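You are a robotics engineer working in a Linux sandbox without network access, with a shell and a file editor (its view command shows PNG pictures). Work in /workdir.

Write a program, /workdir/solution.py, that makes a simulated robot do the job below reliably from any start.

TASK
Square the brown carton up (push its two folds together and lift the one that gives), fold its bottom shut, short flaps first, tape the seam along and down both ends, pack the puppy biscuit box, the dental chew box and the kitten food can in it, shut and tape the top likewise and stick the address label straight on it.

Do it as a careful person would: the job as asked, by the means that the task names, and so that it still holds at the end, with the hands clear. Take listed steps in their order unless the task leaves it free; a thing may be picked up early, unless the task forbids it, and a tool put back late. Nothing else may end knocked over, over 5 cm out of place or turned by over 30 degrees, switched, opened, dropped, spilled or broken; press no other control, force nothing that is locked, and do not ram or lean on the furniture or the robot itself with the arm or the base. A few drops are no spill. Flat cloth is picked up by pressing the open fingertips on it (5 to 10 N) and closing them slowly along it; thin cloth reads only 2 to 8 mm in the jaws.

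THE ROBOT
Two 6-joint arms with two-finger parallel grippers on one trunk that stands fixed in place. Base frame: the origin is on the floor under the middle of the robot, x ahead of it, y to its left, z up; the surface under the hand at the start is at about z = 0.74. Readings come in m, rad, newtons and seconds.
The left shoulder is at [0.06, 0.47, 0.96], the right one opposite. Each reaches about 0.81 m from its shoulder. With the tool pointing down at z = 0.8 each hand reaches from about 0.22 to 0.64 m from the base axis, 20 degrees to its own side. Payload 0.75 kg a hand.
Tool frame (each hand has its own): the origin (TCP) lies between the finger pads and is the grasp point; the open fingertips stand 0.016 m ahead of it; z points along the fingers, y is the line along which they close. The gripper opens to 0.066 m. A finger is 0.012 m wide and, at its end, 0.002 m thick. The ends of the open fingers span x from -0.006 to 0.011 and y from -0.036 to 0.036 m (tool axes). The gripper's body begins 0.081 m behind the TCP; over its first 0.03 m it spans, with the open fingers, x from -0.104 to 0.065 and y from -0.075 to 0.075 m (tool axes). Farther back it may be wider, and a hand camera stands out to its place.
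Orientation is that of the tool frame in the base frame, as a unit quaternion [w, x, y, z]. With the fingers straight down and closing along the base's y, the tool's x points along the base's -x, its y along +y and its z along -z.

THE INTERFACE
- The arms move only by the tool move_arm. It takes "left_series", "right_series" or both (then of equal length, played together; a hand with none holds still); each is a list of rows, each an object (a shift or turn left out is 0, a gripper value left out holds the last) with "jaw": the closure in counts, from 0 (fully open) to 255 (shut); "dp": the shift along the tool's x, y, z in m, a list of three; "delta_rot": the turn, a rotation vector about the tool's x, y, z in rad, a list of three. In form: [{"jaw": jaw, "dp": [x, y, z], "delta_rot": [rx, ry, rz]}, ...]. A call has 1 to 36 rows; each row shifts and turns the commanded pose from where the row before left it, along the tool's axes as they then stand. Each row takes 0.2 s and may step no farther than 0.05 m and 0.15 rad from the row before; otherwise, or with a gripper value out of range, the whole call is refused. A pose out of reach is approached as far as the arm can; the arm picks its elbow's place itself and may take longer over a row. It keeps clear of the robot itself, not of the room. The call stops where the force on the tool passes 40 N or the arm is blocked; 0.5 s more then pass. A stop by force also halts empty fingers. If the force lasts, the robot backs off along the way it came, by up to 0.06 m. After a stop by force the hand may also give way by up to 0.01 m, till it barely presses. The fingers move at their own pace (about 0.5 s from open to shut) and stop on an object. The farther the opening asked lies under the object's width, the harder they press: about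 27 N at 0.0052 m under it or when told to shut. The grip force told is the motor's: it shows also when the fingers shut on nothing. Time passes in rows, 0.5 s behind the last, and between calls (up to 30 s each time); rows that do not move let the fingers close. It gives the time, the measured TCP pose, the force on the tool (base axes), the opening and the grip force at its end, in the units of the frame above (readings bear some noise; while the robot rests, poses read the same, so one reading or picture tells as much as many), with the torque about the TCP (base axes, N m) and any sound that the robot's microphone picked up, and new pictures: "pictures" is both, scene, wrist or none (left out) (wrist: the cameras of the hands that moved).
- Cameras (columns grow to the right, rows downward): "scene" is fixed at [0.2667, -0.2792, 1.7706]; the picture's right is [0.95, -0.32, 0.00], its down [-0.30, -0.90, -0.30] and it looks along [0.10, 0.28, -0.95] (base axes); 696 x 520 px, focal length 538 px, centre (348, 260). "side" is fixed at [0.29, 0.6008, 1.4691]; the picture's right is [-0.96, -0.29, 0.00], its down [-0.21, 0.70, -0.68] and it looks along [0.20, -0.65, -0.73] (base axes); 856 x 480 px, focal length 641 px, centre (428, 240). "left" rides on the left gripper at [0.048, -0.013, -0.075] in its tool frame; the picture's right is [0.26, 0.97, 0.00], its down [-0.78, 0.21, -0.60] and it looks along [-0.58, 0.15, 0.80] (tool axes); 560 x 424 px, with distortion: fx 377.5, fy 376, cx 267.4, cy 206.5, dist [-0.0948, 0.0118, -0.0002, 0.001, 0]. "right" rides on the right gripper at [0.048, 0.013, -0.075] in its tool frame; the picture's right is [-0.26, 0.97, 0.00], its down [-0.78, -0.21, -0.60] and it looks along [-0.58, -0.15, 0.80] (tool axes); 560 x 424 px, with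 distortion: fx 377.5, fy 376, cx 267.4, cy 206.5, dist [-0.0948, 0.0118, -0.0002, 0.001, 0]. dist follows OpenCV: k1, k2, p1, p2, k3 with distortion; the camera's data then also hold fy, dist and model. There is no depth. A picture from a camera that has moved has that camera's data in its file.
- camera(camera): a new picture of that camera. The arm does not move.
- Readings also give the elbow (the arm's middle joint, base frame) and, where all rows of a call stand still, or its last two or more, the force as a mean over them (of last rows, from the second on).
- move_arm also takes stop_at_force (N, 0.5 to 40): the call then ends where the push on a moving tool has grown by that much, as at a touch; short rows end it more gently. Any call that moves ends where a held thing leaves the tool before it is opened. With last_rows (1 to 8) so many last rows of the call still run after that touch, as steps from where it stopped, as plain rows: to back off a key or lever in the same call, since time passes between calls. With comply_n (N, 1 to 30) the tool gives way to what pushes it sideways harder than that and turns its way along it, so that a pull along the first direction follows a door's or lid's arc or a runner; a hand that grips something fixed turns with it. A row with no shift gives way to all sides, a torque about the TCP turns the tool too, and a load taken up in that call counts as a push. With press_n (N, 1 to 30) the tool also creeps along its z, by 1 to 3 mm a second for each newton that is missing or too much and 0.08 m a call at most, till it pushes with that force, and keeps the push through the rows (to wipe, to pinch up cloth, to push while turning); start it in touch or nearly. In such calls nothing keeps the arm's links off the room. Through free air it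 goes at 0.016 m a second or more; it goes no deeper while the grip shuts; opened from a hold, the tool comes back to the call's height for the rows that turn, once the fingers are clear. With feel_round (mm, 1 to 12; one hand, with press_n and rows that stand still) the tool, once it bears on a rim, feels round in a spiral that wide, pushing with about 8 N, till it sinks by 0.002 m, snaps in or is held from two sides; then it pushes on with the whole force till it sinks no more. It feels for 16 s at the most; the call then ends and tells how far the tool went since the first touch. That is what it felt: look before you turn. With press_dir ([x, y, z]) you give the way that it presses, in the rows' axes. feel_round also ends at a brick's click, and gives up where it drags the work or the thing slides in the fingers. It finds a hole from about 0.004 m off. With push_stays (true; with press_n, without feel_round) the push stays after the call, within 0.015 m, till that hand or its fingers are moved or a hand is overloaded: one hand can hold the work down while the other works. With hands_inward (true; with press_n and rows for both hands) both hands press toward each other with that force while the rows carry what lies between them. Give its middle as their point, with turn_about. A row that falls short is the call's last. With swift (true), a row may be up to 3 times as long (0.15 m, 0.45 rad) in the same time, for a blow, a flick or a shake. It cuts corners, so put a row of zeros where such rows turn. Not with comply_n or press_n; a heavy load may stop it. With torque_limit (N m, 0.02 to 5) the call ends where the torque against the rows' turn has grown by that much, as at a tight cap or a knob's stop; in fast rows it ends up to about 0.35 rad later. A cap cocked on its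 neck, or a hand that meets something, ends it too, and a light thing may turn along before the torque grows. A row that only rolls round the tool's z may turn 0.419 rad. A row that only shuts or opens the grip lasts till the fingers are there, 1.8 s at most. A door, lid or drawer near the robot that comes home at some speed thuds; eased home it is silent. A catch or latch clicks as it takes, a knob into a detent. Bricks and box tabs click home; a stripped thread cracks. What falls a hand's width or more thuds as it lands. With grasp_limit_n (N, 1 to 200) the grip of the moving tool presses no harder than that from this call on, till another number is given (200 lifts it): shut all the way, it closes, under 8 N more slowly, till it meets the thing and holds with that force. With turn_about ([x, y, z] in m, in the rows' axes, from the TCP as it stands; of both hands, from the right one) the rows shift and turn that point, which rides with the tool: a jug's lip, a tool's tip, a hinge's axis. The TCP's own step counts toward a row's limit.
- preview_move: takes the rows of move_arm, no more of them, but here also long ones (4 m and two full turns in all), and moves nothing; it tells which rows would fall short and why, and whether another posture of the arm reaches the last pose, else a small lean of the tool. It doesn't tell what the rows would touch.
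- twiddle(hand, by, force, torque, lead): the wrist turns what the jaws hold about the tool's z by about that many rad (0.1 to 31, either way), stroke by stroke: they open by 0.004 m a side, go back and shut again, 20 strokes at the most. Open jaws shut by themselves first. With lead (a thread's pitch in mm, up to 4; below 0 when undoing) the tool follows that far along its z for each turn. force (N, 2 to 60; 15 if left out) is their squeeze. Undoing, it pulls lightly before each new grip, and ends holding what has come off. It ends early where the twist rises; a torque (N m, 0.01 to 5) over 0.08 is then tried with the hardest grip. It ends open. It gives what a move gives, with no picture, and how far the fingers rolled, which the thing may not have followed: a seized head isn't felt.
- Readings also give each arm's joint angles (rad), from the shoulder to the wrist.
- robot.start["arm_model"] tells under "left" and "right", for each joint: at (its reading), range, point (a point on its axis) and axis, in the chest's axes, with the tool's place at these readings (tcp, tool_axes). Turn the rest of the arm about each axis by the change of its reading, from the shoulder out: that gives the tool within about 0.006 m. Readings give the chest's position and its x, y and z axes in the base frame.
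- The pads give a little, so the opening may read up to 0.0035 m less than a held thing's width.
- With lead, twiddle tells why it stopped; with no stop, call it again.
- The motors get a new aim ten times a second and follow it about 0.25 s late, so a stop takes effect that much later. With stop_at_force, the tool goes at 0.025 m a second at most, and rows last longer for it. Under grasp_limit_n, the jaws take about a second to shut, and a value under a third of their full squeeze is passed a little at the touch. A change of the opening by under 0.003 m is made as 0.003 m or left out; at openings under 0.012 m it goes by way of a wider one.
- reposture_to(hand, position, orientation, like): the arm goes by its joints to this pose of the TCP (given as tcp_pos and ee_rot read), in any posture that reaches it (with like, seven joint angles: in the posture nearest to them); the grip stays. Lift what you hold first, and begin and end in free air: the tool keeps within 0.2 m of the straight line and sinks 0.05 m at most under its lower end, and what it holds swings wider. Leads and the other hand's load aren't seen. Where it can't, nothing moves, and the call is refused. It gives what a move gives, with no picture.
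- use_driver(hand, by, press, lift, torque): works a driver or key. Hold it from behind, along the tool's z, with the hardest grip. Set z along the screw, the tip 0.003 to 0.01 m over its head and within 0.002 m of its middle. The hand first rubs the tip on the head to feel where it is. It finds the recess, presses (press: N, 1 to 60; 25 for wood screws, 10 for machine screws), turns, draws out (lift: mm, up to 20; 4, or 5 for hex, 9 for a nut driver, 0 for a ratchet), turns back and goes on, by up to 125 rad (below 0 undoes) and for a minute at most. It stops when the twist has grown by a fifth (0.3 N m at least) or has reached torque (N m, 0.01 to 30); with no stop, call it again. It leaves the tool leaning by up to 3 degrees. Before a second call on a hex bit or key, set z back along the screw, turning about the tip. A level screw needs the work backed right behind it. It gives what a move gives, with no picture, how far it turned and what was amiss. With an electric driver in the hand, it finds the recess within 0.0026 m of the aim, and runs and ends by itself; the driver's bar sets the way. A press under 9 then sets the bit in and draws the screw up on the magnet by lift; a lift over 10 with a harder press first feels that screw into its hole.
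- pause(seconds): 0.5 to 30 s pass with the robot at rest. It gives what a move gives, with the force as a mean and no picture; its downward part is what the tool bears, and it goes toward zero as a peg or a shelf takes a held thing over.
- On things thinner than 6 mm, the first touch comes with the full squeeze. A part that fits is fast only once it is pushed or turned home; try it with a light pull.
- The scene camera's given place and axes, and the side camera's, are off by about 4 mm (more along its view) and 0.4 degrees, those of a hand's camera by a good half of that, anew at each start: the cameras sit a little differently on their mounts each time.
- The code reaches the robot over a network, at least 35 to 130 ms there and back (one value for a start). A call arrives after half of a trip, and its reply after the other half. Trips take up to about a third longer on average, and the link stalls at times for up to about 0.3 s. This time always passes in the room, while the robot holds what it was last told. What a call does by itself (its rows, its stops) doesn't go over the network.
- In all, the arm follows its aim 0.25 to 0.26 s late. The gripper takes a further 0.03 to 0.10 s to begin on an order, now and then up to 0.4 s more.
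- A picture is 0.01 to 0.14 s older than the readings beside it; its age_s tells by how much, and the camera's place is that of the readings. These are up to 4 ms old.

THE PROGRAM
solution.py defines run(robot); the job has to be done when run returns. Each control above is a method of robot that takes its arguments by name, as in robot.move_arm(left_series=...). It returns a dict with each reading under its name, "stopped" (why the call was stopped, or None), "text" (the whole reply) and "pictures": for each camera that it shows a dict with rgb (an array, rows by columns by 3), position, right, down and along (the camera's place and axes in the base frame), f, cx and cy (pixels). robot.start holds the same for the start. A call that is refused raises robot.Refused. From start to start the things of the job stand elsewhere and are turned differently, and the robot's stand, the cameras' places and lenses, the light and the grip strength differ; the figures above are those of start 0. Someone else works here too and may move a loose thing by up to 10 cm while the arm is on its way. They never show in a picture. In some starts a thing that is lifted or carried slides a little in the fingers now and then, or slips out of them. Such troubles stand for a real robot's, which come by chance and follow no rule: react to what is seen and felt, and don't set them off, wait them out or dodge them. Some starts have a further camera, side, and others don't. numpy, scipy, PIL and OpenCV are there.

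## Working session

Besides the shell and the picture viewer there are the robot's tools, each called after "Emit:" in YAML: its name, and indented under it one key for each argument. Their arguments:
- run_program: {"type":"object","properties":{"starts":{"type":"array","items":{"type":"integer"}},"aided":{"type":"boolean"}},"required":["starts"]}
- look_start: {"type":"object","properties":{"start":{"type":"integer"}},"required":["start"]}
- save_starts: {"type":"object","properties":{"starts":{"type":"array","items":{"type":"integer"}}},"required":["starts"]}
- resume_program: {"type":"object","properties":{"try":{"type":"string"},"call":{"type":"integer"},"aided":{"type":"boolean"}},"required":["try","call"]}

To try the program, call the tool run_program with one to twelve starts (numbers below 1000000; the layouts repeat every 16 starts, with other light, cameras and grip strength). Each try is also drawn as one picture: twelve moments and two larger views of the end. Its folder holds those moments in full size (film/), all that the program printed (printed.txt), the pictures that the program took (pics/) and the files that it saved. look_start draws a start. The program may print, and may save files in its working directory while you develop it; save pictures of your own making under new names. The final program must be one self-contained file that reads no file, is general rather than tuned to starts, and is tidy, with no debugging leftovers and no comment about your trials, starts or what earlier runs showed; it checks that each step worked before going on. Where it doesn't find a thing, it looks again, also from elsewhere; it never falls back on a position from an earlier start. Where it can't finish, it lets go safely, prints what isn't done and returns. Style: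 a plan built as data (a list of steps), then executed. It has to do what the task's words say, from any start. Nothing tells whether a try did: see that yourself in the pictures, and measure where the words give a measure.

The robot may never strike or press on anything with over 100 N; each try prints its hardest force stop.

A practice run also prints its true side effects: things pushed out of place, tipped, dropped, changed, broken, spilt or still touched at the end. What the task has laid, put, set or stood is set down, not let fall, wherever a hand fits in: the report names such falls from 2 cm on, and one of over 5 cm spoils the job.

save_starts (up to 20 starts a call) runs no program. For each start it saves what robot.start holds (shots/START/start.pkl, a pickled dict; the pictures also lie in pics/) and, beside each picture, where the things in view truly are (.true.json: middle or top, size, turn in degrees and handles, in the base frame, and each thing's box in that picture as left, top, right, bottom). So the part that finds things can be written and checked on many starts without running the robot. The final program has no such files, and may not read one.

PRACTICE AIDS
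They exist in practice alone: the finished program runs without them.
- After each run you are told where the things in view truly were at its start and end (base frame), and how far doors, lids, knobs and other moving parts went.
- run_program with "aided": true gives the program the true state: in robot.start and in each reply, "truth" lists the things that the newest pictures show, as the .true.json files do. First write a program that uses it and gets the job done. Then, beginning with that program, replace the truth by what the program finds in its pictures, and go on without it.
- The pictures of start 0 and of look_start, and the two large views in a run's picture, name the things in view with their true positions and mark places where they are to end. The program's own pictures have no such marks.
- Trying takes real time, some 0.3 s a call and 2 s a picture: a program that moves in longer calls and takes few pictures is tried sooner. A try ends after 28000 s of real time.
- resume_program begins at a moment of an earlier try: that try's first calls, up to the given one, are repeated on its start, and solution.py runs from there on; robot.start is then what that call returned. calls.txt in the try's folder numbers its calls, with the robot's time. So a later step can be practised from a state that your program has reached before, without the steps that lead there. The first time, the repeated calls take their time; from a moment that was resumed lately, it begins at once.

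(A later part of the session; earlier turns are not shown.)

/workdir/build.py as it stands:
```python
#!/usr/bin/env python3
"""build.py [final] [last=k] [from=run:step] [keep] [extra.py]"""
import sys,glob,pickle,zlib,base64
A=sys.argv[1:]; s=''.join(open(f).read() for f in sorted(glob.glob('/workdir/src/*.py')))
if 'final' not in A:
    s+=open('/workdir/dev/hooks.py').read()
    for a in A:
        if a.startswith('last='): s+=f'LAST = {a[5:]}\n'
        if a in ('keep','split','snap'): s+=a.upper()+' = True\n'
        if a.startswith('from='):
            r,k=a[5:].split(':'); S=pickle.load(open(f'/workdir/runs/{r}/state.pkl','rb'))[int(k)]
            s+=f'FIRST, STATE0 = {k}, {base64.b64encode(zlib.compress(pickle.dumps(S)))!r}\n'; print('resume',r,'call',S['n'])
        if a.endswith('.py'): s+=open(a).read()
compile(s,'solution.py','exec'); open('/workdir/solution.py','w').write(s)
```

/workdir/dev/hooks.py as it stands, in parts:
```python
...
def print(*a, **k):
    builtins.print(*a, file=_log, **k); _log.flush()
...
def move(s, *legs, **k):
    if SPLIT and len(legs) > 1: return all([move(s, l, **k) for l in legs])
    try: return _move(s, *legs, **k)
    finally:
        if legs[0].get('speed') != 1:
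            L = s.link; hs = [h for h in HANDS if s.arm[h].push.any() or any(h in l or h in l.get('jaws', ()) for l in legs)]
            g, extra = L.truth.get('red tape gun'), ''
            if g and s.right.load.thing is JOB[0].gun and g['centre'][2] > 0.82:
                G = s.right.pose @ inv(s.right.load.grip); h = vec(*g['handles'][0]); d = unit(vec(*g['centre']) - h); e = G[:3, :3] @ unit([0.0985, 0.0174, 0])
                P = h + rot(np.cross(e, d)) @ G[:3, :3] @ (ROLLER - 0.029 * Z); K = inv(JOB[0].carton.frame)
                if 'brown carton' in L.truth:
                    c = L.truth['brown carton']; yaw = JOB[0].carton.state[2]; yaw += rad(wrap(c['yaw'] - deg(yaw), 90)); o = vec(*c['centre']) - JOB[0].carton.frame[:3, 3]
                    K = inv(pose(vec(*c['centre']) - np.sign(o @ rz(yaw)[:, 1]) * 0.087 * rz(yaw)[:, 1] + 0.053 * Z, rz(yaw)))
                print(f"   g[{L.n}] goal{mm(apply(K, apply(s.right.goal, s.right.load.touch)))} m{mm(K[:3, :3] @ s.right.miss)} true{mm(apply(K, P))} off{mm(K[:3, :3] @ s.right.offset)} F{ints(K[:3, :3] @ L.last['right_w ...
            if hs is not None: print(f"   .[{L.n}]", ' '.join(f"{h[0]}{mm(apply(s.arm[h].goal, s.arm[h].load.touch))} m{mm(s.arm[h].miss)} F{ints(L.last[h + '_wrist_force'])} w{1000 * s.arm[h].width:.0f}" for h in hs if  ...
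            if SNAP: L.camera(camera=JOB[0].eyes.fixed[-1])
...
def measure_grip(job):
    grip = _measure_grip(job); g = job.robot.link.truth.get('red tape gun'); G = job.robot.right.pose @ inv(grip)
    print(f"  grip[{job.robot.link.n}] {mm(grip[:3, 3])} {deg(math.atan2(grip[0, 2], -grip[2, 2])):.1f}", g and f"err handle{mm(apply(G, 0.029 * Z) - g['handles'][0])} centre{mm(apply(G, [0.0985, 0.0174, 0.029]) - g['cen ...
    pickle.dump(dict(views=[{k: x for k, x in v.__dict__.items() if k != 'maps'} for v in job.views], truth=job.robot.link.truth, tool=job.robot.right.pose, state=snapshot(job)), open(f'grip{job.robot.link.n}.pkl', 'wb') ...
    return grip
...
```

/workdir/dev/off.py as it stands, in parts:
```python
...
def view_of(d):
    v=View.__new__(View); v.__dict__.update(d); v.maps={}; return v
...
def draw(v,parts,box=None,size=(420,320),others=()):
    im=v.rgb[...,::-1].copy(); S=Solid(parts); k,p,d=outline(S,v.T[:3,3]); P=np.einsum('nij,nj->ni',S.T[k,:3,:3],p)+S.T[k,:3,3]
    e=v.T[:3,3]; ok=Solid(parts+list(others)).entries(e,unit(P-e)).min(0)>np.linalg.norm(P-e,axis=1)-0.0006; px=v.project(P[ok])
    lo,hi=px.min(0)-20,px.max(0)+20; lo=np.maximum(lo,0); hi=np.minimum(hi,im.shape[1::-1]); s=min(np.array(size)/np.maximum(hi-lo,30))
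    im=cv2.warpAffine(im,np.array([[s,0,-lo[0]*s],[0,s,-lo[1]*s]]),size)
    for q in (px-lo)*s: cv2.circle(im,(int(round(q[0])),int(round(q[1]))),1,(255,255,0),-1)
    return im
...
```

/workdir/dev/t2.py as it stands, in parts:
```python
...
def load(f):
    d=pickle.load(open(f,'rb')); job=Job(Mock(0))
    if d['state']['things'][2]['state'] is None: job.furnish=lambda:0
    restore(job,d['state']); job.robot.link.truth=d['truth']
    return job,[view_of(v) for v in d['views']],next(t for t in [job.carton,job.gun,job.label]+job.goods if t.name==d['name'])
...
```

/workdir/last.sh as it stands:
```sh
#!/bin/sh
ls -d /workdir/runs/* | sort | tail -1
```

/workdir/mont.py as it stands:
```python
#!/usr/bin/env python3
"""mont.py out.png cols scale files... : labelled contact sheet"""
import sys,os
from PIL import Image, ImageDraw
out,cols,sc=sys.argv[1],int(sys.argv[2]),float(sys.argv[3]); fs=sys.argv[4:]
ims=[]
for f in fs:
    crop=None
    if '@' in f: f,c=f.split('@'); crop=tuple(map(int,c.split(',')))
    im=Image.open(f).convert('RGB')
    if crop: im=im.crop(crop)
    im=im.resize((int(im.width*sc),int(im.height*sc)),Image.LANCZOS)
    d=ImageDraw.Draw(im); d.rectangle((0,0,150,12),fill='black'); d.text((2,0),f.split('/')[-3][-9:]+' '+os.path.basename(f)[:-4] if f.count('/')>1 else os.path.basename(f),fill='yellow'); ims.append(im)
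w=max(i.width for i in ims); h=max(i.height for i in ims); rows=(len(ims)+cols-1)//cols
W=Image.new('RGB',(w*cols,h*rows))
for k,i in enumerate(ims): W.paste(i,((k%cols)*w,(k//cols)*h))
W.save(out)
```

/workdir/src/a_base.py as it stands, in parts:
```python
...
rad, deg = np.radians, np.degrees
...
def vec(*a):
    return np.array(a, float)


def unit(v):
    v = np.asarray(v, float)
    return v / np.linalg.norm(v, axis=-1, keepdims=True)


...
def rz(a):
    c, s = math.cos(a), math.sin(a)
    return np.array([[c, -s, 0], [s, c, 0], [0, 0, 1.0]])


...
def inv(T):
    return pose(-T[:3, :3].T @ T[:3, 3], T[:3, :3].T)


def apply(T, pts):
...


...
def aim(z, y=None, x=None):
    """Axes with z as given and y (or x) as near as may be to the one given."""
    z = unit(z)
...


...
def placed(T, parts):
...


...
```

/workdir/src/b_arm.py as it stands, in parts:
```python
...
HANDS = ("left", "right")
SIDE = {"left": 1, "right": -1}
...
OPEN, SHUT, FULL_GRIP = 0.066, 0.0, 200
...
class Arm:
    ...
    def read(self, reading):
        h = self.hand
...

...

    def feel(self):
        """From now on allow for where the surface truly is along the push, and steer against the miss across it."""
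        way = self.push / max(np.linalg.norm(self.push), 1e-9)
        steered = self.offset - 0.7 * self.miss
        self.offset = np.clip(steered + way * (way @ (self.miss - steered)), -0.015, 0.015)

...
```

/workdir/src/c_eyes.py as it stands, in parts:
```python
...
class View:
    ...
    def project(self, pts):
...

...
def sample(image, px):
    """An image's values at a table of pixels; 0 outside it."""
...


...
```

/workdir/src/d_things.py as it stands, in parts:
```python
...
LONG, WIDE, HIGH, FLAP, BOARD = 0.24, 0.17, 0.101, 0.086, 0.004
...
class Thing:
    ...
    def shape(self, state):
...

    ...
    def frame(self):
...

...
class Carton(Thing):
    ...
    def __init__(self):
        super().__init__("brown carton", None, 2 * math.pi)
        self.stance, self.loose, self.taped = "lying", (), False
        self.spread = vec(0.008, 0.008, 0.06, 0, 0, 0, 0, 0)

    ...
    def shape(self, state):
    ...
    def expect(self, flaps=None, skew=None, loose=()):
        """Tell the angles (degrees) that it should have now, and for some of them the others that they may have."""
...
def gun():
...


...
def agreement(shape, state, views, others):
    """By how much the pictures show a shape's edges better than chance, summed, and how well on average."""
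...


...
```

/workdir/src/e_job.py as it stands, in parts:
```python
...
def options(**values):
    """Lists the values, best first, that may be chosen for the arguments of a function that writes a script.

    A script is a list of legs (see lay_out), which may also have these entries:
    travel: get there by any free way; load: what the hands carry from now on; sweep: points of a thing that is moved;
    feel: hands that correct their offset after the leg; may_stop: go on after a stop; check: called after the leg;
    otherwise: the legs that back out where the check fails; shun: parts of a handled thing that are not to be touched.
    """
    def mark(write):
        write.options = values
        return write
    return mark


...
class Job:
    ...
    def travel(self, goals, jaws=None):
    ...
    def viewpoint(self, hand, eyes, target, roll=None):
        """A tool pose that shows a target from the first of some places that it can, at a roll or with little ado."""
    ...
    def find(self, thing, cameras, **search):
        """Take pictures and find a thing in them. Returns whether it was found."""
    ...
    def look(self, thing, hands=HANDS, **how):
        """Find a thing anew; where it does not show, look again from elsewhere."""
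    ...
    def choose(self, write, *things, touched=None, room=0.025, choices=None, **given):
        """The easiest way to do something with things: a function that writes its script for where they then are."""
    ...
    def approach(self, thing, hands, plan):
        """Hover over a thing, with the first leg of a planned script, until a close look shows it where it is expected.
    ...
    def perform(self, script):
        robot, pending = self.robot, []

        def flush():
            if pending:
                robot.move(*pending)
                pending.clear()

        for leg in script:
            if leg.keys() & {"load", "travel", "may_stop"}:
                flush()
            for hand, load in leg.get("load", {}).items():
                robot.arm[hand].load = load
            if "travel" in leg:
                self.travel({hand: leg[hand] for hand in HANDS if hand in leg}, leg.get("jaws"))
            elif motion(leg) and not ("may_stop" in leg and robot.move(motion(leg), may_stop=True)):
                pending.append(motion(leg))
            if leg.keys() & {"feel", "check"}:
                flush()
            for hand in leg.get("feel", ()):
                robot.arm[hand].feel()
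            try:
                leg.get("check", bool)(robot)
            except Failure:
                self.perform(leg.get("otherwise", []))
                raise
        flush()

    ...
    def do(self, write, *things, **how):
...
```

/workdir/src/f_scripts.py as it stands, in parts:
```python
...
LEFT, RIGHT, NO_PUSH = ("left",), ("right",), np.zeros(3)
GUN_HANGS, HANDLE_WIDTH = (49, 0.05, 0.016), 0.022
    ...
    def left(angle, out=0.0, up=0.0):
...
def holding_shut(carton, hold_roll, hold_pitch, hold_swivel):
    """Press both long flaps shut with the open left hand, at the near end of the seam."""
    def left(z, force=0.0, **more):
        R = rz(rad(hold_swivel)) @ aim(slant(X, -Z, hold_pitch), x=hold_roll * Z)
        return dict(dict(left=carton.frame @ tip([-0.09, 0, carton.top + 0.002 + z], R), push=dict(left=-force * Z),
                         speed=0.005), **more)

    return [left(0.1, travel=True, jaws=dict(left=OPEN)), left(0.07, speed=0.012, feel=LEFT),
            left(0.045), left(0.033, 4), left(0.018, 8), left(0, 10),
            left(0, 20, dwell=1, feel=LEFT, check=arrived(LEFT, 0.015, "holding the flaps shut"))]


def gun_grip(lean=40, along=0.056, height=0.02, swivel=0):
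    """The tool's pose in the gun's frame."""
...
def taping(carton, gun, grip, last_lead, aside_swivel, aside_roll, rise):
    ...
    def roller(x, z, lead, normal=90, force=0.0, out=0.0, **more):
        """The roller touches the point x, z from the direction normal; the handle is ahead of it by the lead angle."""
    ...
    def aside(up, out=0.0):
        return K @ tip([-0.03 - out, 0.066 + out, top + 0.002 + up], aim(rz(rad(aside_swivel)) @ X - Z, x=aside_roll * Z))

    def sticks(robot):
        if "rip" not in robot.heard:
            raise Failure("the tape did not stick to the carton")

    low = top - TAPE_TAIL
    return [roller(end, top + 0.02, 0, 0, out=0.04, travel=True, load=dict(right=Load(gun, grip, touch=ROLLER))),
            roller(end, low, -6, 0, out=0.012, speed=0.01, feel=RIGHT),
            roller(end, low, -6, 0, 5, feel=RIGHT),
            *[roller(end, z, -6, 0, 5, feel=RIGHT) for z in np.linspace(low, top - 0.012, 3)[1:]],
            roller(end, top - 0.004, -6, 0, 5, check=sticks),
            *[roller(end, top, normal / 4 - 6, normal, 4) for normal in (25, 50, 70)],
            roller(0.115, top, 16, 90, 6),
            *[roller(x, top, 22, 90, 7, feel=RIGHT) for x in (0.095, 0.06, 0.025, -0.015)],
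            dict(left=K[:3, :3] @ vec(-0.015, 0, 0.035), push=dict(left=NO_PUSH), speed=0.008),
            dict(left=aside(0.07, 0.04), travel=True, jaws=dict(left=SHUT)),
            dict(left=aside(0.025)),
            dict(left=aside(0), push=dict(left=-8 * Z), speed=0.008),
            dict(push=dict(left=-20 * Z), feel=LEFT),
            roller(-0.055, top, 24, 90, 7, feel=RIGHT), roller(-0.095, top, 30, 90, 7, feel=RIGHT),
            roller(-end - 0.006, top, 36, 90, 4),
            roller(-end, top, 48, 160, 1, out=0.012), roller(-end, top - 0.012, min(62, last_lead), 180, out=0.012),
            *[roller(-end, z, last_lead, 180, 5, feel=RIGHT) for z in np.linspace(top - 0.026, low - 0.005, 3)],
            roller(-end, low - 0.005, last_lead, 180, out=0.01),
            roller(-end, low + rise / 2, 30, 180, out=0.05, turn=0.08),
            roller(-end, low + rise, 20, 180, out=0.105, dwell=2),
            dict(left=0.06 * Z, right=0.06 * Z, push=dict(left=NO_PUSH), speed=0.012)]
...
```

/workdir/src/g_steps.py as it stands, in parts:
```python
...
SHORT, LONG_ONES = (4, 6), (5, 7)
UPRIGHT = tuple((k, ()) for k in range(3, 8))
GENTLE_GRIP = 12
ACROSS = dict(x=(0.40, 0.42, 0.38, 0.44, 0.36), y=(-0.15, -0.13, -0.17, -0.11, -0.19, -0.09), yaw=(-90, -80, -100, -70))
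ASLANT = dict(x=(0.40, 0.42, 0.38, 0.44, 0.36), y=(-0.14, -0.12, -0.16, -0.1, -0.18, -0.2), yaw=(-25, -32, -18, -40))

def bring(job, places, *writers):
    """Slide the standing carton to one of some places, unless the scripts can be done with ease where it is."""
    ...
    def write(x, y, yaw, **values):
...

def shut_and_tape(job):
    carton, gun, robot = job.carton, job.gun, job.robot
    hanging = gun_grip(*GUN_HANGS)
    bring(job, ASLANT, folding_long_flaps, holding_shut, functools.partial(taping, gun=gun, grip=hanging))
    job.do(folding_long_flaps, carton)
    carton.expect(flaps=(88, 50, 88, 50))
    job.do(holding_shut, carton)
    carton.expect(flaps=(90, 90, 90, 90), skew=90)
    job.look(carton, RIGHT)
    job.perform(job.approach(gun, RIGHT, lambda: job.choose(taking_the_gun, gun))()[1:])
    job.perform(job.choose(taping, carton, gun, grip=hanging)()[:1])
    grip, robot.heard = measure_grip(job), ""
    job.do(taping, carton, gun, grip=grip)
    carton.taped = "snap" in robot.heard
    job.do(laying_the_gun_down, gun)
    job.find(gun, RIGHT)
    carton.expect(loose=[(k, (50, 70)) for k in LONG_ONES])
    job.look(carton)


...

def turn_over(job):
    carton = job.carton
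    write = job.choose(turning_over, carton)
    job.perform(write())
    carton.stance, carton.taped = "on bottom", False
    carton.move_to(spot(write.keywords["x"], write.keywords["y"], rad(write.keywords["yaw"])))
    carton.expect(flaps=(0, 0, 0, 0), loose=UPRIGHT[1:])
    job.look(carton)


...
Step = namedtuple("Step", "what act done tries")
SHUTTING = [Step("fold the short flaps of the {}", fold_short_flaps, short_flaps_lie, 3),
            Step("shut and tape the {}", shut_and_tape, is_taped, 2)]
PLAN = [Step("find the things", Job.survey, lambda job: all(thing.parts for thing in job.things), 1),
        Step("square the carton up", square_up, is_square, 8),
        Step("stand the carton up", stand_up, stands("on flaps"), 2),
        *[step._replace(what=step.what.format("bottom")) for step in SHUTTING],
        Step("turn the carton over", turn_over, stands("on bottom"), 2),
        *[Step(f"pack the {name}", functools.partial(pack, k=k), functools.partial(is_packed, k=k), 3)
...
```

```bash
cd /workdir; cat > dev/g3.py <<'E'
exec(open('/workdir/dev/off.py').read())
d=pickle.load(open(sys.argv[1],'rb')); V=[view_of(v) for v in d['views']]; tool=d['tool']; g=d['truth']['red tape gun']
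own=gun().own; shape=lambda s: placed(tool@inv(gun_grip(*s)),own)
ims=[]
for s in (vec(40.1,0.060,0.017),vec(40.5,0.052,0.017)):
    G=tool@inv(gun_grip(*s)); print(s,apply(G,0.029*Z)-g['handles'][0],agreement(shape,s,V,[]),[np.round(agreement(shape,s,[v],[]),2) for v in V])
    for v in V[1:]:
        r=draw(v,shape(s)); ims.append(r)
cv2.imwrite('/workdir/v/g.png',np.vstack([np.hstack(ims[:3]),np.hstack(ims[3:])]))
E
sed -n '40,60p' dev/off.py; python3 dev/g3.py runs/102_start7/grip183.pkl; ls runs/102_start7/pics | tail -4; P=runs/102_start7/pics; ./mont.py v/m.png 2 1 $(ls $P/*left.png | tail -1) $(ls $P/*right.png | tail -1)
```

```text
    e=v.T[:3,3]; ok=Solid(parts+list(others)).entries(e,unit(P-e)).min(0)>np.linalg.norm(P-e,axis=1)-0.0006; px=v.project(P[ok])
    lo,hi=px.min(0)-20,px.max(0)+20; lo=np.maximum(lo,0); hi=np.minimum(hi,im.shape[1::-1]); s=min(np.array(size)/np.maximum(hi-lo,30))
    im=cv2.warpAffine(im,np.array([[s,0,-lo[0]*s],[0,s,-lo[1]*s]]),size)
    for q in (px-lo)*s: cv2.circle(im,(int(round(q[0])),int(round(q[1]))),1,(255,255,0),-1)
    return im
def sheet(ims,cols,f='/workdir/v/m.png'):
    ims=list(ims); ims+=[ims[0]*0]*(-len(ims)%cols); cv2.imwrite(f,np.vstack([np.hstack(ims[i:i+cols]) for i in range(0,len(ims),cols)]))
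[40.1    0.06   0.017] [-0.004 -0.001  0.007] (np.float64(69.34658166940207), np.float64(0.5180710115390003)) [array([-3.,  0.]), array([-4.81,  0.17]), array([-0.28,  0.3 ]), array([68.43,  0.67])]
[40.5    0.052  0.017] [-0.004 -0.003 -0.   ] (np.float64(30.52916585854254), np.float64(0.39032297591284776)) [array([-3.,  0.]), array([-8.63,  0.12]), array([-2.92,  0.28]), array([36.09,  0.49])]
275_left.json
275_left.png
276_right.json
276_right.png
```

View /workdir/v/g.png

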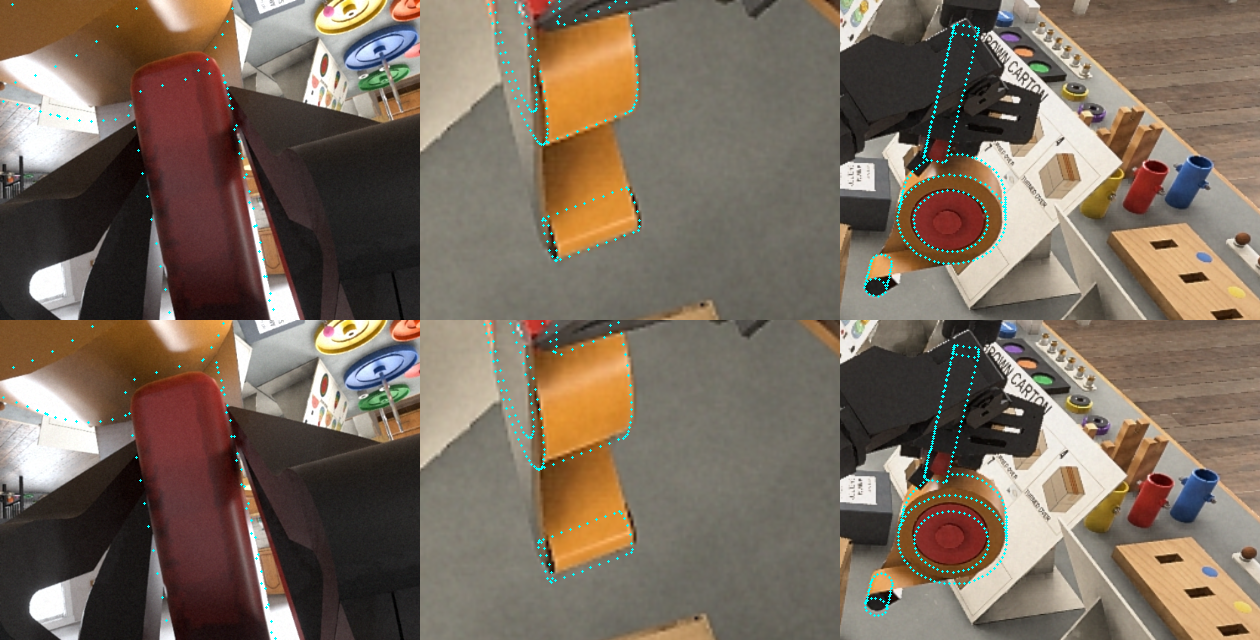

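View /workdir/v/m.png

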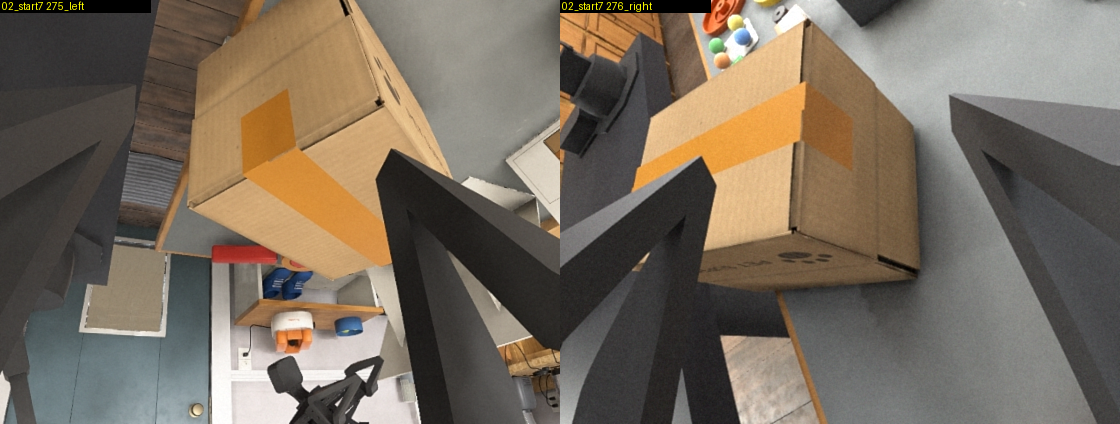

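```bash
cd /workdir; python3 - <<'E'
p='/workdir/src/f_scripts.py'; s=open(p).read()
s=s.replace('''            *[roller(end, z, -6, 0, 5, feel=RIGHT) for z in np.linspace(low, top - 0.012, 3)[1:]],
            roller(end, top - 0.004, -6, 0, 5, check=sticks),
            *[roller(end, top, normal / 4 - 6, normal, 4) for normal in (25, 50, 70)],
            roller(0.115, top, 16, 90, 6),
            *[roller(x, top, 22, 90, 7, feel=RIGHT) for x in (0.095, 0.06, 0.025, -0.015)],
''','''            roller(end, (low + top) / 2, -6, 0, 5, feel=RIGHT), roller(end, top - 0.004, -6, 0, 5, check=sticks),
            roller(end, top + 0.012, 0, 0, 2), roller(end, top, 8, 75, out=0.014), roller(end - 0.022, top, 16, out=0.008),
            roller(0.09, top, 20, 90, 7),
            *[roller(x, top, 22, 90, 7, feel=RIGHT) for x in (0.06, 0.025, -0.015)],
''')
s=s.replace("dict(push=dict(left=-20 * Z), feel=LEFT),","dict(bear=LEFT), dict(push=dict(left=-18 * Z)),")
s=s.replace("top + 0.002 + up], aim(rz(rad(aside_swivel))","top + 0.006 + up], aim(rz(rad(aside_swivel))")
s=s.replace("left(0, 20, dwell=1, feel=LEFT, check","left(0, 18, dwell=1, bear=LEFT, check")
open(p,'w').write(s)
p='/workdir/src/b_arm.py'; s=open(p).read()
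s=s.replace('''    def feel(self):
        """From now on allow for where the surface truly is along the push, and steer against the miss across it."""
        way = self.push / max(np.linalg.norm(self.push), 1e-9)
        steered = self.offset - 0.7 * self.miss
''','''    def feel(self, steering=0.7):
        """From now on allow for where the surface truly is along the push, and steer against the miss across it."""
        way = self.push / max(np.linalg.norm(self.push), 1e-9)
        steered = self.offset - steering * self.miss
''')
open(p,'w').write(s)
p='/workdir/src/e_job.py'; s=open(p).read()
s=s.replace('''{"feel", "check"}:
                flush()
''','''{"feel", "bear", "check"}:
                flush()
            for hand in leg.get("bear", ()):
                robot.arm[hand].feel(steering=0)
''')
s=s.replace("feel: hands that correct their offset after the leg; may_stop: go on after a stop; check: called after the leg;","feel: hands that correct their offset after the leg; bear: the same, along the push alone;\n    may_stop: go on after a stop; check: called after the leg;")
open(p,'w').write(s)
p='/workdir/src/g_steps.py'; s=open(p).read()
a=s.index('def shut_and_tape'); b=s.index('def turn_over')
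s=s[:a]+'''def fold_long_flaps(job):
    carton = job.carton
    bring(job, ASLANT, folding_long_flaps, holding_shut, functools.partial(taping, gun=job.gun, grip=gun_grip(*GUN_HANGS)))
    job.do(folding_long_flaps, carton)
    carton.expect(flaps=(87, 50, 87, 50), skew=90, loose=[(k, (10, 30)) for k in LONG_ONES])
    job.look(carton)


def long_flaps_lean(job):
    return all(job.carton.state[k] > rad(42) for k in LONG_ONES)


def tape(job):
    carton, gun, robot = job.carton, job.gun, job.robot
    job.do(holding_shut, carton)
    carton.expect(flaps=(90, 90, 90, 90), skew=90)
    job.look(carton, RIGHT)
    job.perform(job.approach(gun, RIGHT, lambda: job.choose(taking_the_gun, gun))()[1:])
    job.perform(job.choose(taping, carton, gun, grip=gun_grip(*GUN_HANGS))()[:1])
    grip, robot.heard = measure_grip(job), ""
    job.do(taping, carton, gun, grip=grip)
    job.do(laying_the_gun_down, gun)
    job.find(gun, RIGHT)
    K = carton.frame
    job.travel({hand: job.viewpoint(hand, [apply(K, [-side * x, side * y, carton.top + z]) for x, y, z in END_VIEWS],
                                    apply(K, [-side * LONG / 2, 0, carton.top - 0.02])) for hand, side in SIDE.items()},
               dict.fromkeys(HANDS, OPEN))
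    if not job.find(carton, [*HANDS, *job.eyes.fixed]):
        job.look(carton)


def is_taped(job):
    """Whether the pictures show the tape, which is yellower than the card, all along the seam and on both ends."""
    carton, end = job.carton, LONG / 2 + BOARD
    places = [(x, carton.top, Z) for x in np.linspace(-0.1, 0.1, 5)]
    places += [(side * end, carton.top - 0.03, side * X) for side in (-1, 1)]
    for x, z, face in places:
        line, found = apply(carton.frame, [(x, y, z) for y in (-0.06, 0.06, -0.005, 0.005)]), []
        for view in job.views:
            px = view.project(line)[None]
            if sample(view.clear, px).all() and unit(view.T[:3, 3] - line[2]) @ carton.frame[:3, :3] @ face > 0.25:
                _, green, blue = np.log(sample(cv2.blur(view.rgb, (5, 5)), px)[0] + 8.0).T
                found.append(min((green - blue)[2:]) - min((green - blue)[:2]))
        print("TAPE", x, np.round(found, 2))
        if found and max(found) < 0.15:
            return False
    return True


'''+s[b:]
s=s.replace('''            Step("shut and tape the {}", shut_and_tape, is_taped, 2)]''','''            Step("fold the long flaps of the {}", fold_long_flaps, long_flaps_lean, 3),
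            Step("tape the {}", tape, is_taped, 2)]''')
s=s.replace('carton.stance, carton.taped = "on bottom", False','carton.stance = "on bottom"')
s=s.replace('GENTLE_GRIP = 12\n','GENTLE_GRIP = 12\nEND_VIEWS = ((0.29, 0.13, 0.17), (0.25, 0.17, 0.2), (0.22, 0.2, 0.17), (0.22, 0.1, 0.26), (0.15, 0.25, 0.25))\n')
open(p,'w').write(s)
p='/workdir/src/d_things.py'; s=open(p).read()
s=s.replace('self.stance, self.loose, self.taped = "lying", (), False','self.stance, self.loose = "lying", ()')
open(p,'w').write(s)
p='/workdir/dev/hooks.py'; s=open(p).read()
s=s.replace('0.0985, 0.0174','0.094, 0.0168')
open(p,'w').write(s)
E
cat > dev/x3.py <<'E'


PLAN[4:] = [PLAN[4]] + PLAN[4:7]
_t = PLAN[6].act
E
./build.py from=100_start7:6 keep dev/x3.py
```

```text
resume 100_start7 call 169
```

Emit:
resume_program:
  try: "100_start7"
  call: 169
  aided: true

```text
start 7: the program ran to its end; ended at 465 s after 68 calls; force stops 0; side effects: none; picture: runs/103_start7/film.png
truly, at the start (base frame, m): brown carton middle [0.444, -0.113, 0.742], turned -96.0 degrees; puppy biscuit box middle [0.48, 0.149, 0.759], turned 88.0 degrees; brown carton inside top [0.4, -0.109, 0.828], turned -96.0 degrees; dental chew box middle [0.335, 0.221, 0.756], turned 1.0 degrees; kitten food can middle [0.356, 0.087, 0.759], turned 114.0 degrees; address label middle [0.595, 0.13, 0.815], turned -105.0 degrees; blue ball middle [0.389, 0.301, 0.762], turned -90.0 degrees; orange ball middle [0.327, 0.301, 0.762], turned -90.0 degrees; brown carton front bottom flap middle [0.351, -0.104, 0.742], turned to 0.0 degrees (shut 90.0, open 0.0); brown carton left bottom flap middle [0.358, -0.069, 0.749], turned to 0.0 degrees (shut 90.0, open 0.0); brown carton back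 bottom flap middle [0.335, -0.273, 0.752], turned to 0.0 degrees (shut 90.0, open 0.0); brown carton left wall middle [0.448, -0.078, 0.749], turned to 2.0 degrees (shut 90.0, open 0.0); yellow ball middle [0.389, 0.363, 0.762], turned -90.0 degrees; thumb nut middle [0.47, 0.27, 0.747], turned -90.0 degrees; green ball middle [0.327, 0.363, 0.762], turned -90.0 degrees; ball stand middle [0.358, 0.332, 0.744], turned -90.0 degrees
truly, at the end (base frame, m): brown carton middle [0.563, -0.281, 0.792], turned -158.0 degrees; puppy biscuit box middle [0.48, 0.149, 0.759], turned 88.0 degrees; brown carton inside top [0.53, -0.2, 0.748], turned -158.0 degrees; dental chew box middle [0.335, 0.221, 0.756], turned 1.0 degrees; kitten food can middle [0.356, 0.087, 0.759], turned 114.0 degrees; address label middle [0.595, 0.13, 0.815], turned -105.0 degrees; brown carton right top flap middle [0.417, -0.247, 0.882], turned to 1.5 degrees (shut 90.0, open 0.0); brown carton back top flap middle [0.495, -0.121, 0.886], turned to 0.6 degrees (shut 90.0, open 0.0); brown carton right wall middle [0.416, -0.247, 0.792], turned to 89.2 degrees (shut 90.0, open 0.0); brown carton back wall middle [0.495, -0.121, 0.792], turned to 90.8 degrees (shut 90.0, open 0.0); brown carton front top flap middle [0.563, -0.28, 0.886], turned to 1.3 degrees (shut 90.0, open 0.0); brown carton right bottom flap middle [0.456, -0.23, 0.746], turned to 90.0 degrees (shut 90.0, open 0.0); brown carton back bottom flap middle [0.511, -0.161, 0.742], turned to 90.2 degrees (shut 90.0, open 0.0); brown carton left top flap middle [0.642, -0.154, 0.882], turned to -0.1 degrees (shut 90.0, open 0.0); brown carton front bottom flap middle [0.547, -0.241, 0.742], turned to 90.2 degrees (shut 90.0,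 open 0.0); brown carton left wall middle [0.642, -0.154, 0.792], turned to 89.2 degrees (shut 90.0, open 0.0)
truly, parts that move: brown carton front bottom flap turns from 90 (shut) to 0 (open) degrees: 0 at the start, 0 to 90.3 on the way, 90.2 at the end; brown carton left bottom flap turns from 90 (shut) to 0 (open) degrees: 0 at the start, 0 to 90 on the way, 89.9 at the end; brown carton back bottom flap turns from 90 (shut) to 0 (open) degrees: 0 at the start, 0 to 90.3 on the way, 90.2 at the end; brown carton left wall turns from 90 (shut) to 0 (open) degrees: 2 at the start, 2 to 89.2 on the way, 89.2 at the end; brown carton back wall turns from 90 (shut) to 0 (open) degrees: 90.9 at the start, 90.8 to 91.1 on the way, 90.8 at the end; brown carton left top flap turns from 90 (shut) to 0 (open) degrees: 0 at the start, -0.1 to 0 on the way, -0.1 at the end; brown carton right bottom flap turns from 90 (shut) to 0 (open) degrees: 90 at the start, 88.1 to 90 on the way, 90 at the end; brown carton front top flap turns from 90 (shut) to 0 (open) degrees: 2.9 at the start, -1.4 to 2.9 on the way, 1.3 at the end
```

```bash
cd /workdir; d=$(./last.sh); cut -c1-170 $d/log.txt
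```

```text
STEP 6 tape the bottom [169] t=0
  plan holding_shut 0.0 
   .[172] l[298,-105,1002] m[1,1,4] F[0,0,1] w66 C[337,-217,876] y-28 t90 wall=89 bb=53 fb=53 lb=88 rb=88  
   .[173] l[298,-105,932] m[-2,-1,1] F[-1,-1,25] w64 C[336,-219,876] y-28 t90 wall=89 bb=90 fb=90 lb=90 rb=90  
  see[177] brown carton q0.81/1 [375,-142] [-28,90,90,90,90,90] err[-3,1,0] -0.2 | C[335,-218,877] y-28 t90 wall=89 bb=90 fb=90 lb=90 rb=90 
  plan taking_the_gun 0.0 
  see[179] tape gun q0.69/1 [422,-539] 14 err[1,-1] 0.2 z0.769 t0
   .[180] r[486,-523,788] m[-3,1,-3] F[-1,0,1] w46 C[335,-218,877] y-28 t90 wall=89 bb=90 fb=90 lb=90 rb=90  
   .[181] r[486,-523,748] m[0,0,2] F[-4,1,6] w46 C[335,-218,877] y-28 t90 wall=89 bb=90 fb=90 lb=90 rb=90  
   .[182] r[486,-523,748] m[3,0,2] F[-3,1,6] w22 C[335,-218,877] y-28 t90 wall=89 bb=90 fb=90 lb=90 rb=90  
   .[183] r[486,-523,758] m[0,-2,0] F[2,-1,-7] w22 C[335,-218,877] y-28 t90 wall=89 bb=90 fb=90 lb=90 rb=90  
   .[184] r[486,-523,788] m[1,0,3] F[3,-1,-8] w22 C[335,-218,877] y-28 t90 wall=89 bb=90 fb=90 lb=90 rb=90  
   g[185] goal[276,-285,-82] m[3,1,5] true[431,-189,-57] off[2,0,2] F[1,0,-7] w22 lm[-1,1,1] 
  plan taping 0.0 
  grip[191] [59,0,17] 41.1 err handle[-4,-2,7] centre[-4,-1,7]
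  plan taping 0.0 
   g[193] goal[147,-2,-56] m[-1,-2,-2] true[148,-2,-65] off[0,0,0] F[0,0,-3] w22 lm[-1,1,1] 
   g[194] goal[135,-2,-56] m[-1,-1,4] true[139,0,-59] off[1,1,1] F[9,4,-4] w22 lm[-1,1,1] 
   g[195] goal[136,-1,-29] m[-4,3,4] true[141,4,-32] off[-1,2,-1] F[4,0,-6] w22 lm[-4,1,0] rip
   g[196] goal[136,-1,-6] m[-7,-1,1] true[139,2,-15] off[-4,0,-4] F[6,1,-6] w22 lm[-4,1,0] rip
   g[198] goal[59,-3,12] m[0,-3,1] true[68,-1,11] off[-4,0,-4] F[3,3,6] w22 lm[-2,1,1] rip, rip
   g[199] goal[24,-2,12] m[-1,-1,2] true[32,1,10] off[-4,2,1] F[0,3,3] w22 lm[-2,1,1] rip
   g[200] goal[-16,-2,12] m[0,-2,2] true[-9,0,10] off[-3,3,2] F[2,3,3] w22 lm[-2,1,1] rip
   g[201] goal[-16,-5,12] m[0,3,1] true[-9,2,10] off[-3,4,2] F[1,-3,4] w22 lm[1,0,4] 
   g[203] goal[-16,0,12] m[-1,4,1] true[-9,8,10] off[-3,4,2] F[1,-1,5] w22 lm[-4,-1,3] 
   g[204] goal[-56,-2,12] m[6,3,1] true[-43,4,11] off[-3,4,2] F[3,-2,6] w22 lm[-4,1,2] rip, rip
   g[205] goal[-96,-2,12] m[-5,3,1] true[-92,4,11] off[-8,2,1] F[1,-1,3] w22 lm[-4,1,2] rip, rip
   g[207] goal[-138,-2,-26] m[1,-2,-1] true[-130,-1,-28] off[-4,0,1] F[-3,0,-3] w22 lm[-3,2,2] rip
   g[208] goal[-138,-2,-43] m[1,-1,1] true[-131,0,-45] off[1,2,2] F[-5,-1,-3] w22 lm[-3,2,2] rip
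   g[209] goal[-138,-2,-60] m[2,0,-1] true[-129,1,-62] off[1,2,1] F[-5,-1,-2] w22 lm[-3,2,2] 
   g[211] goal[-240,-6,35] m[-1,3,3] true[-238,2,34] off[2,2,2] F[0,1,-6] w22 lm[0,0,4] snap
  plan laying_the_gun_down 0.0 
   .[215] r[658,-511,819] m[-2,1,-3] F[1,0,-2] w22 C[335,-212,876] y-28 t90 wall=89 bb=90 fb=90 lb=90 rb=90  
   .[216] r[486,-523,760] m[-3,-1,-5] F[-2,0,-2] w22 C[335,-212,876] y-28 t90 wall=89 bb=90 fb=90 lb=90 rb=90  
   .[217] r[486,-523,748] m[1,-1,2] F[-6,1,11] w22 C[335,-212,876] y-28 t90 wall=89 bb=90 fb=90 lb=90 rb=90  
   .[218] r[486,-523,748] m[1,-1,2] F[0,-1,0] w46 C[335,-212,876] y-28 t90 wall=89 bb=90 fb=90 lb=90 rb=90  
   .[219] r[486,-523,828] m[0,-3,0] F[0,-1,-1] w46 C[335,-212,876] y-28 t90 wall=89 bb=90 fb=90 lb=90 rb=90  
  see[220] tape gun q0.64/1 [420,-530] 9 err[-3,8] -3.8 z0.769 t0
  see[225] brown carton q0.68/1 [375,-137] [-28,90,90,90,90,90] err[-2,-1,1] 0.2 | C[335,-212,876] y-28 t90 wall=89 bb=90 fb=90 lb=90 rb=90 
TAPE -0.1 [0.51 0.52]
TAPE -0.05 [0.53]
TAPE 0.0 [0.51]
TAPE 0.05000000000000002 [0.55 0.49]
TAPE 0.1 [0.49 0.52]
TAPE -0.124 [0.65]
TAPE 0.124 [0.33]
STEP 7 turn the carton over [225] t=433.6
  plan turning_over 0.3 yaw:10 way:(-1, 166) left_tilt:30 first_tilt:15 last_tilt:22
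   .[227] l[423,-45,845] m[0,0,-2] F[-4,3,2] w0 r[326,-229,845] m[-1,0,-2] F[-1,0,3] w60 C[335,-212,876] y-28 t90 wall=89 bb=90 fb=90 lb=90 rb=90  
   .[228] l[416,-58,845] m[2,1,-5] F[8,7,-1] w0 r[333,-215,845] m[2,1,3] F[-5,-10,-1] w60 C[337,-212,878] y-25 t90 wall=89 bb=90 fb=90 lb=90 rb=90  
   .[230] l[385,-162,823] m[-15,-11,13] F[-3,3,2] w0 r[415,-338,823] m[-7,20,17] F[-10,-3,27] w59 C[560,-273,792] y-157 t90 wall=89 bb=90 fb=90 lb=90 rb=90  
   .[231] l[381,-143,823] m[-1,1,8] F[3,-5,-2] w0 r[419,-357,823] m[-2,2,-3] F[-2,1,2] w60 C[563,-281,792] y-158 t90 wall=89 bb=90 fb=90 lb=90 rb=90  
   .[232] l[378,-123,923] m[0,3,7] F[3,-5,0] w0 r[422,-377,923] m[-1,2,-1] F[0,0,-2] w60 C[563,-281,792] y-158 t90 wall=89 bb=90 fb=90 lb=90 rb=90  
  see[237] brown carton q0.82/4 [529,-201] [23,90,-2,0,1,2] err[0,0,1] 1.3 | C[563,-281,792] y-158 t90 wall=89 bb=90 fb=90 lb=90 rb=90 
ALL DONE
END [237] t=464.4
```

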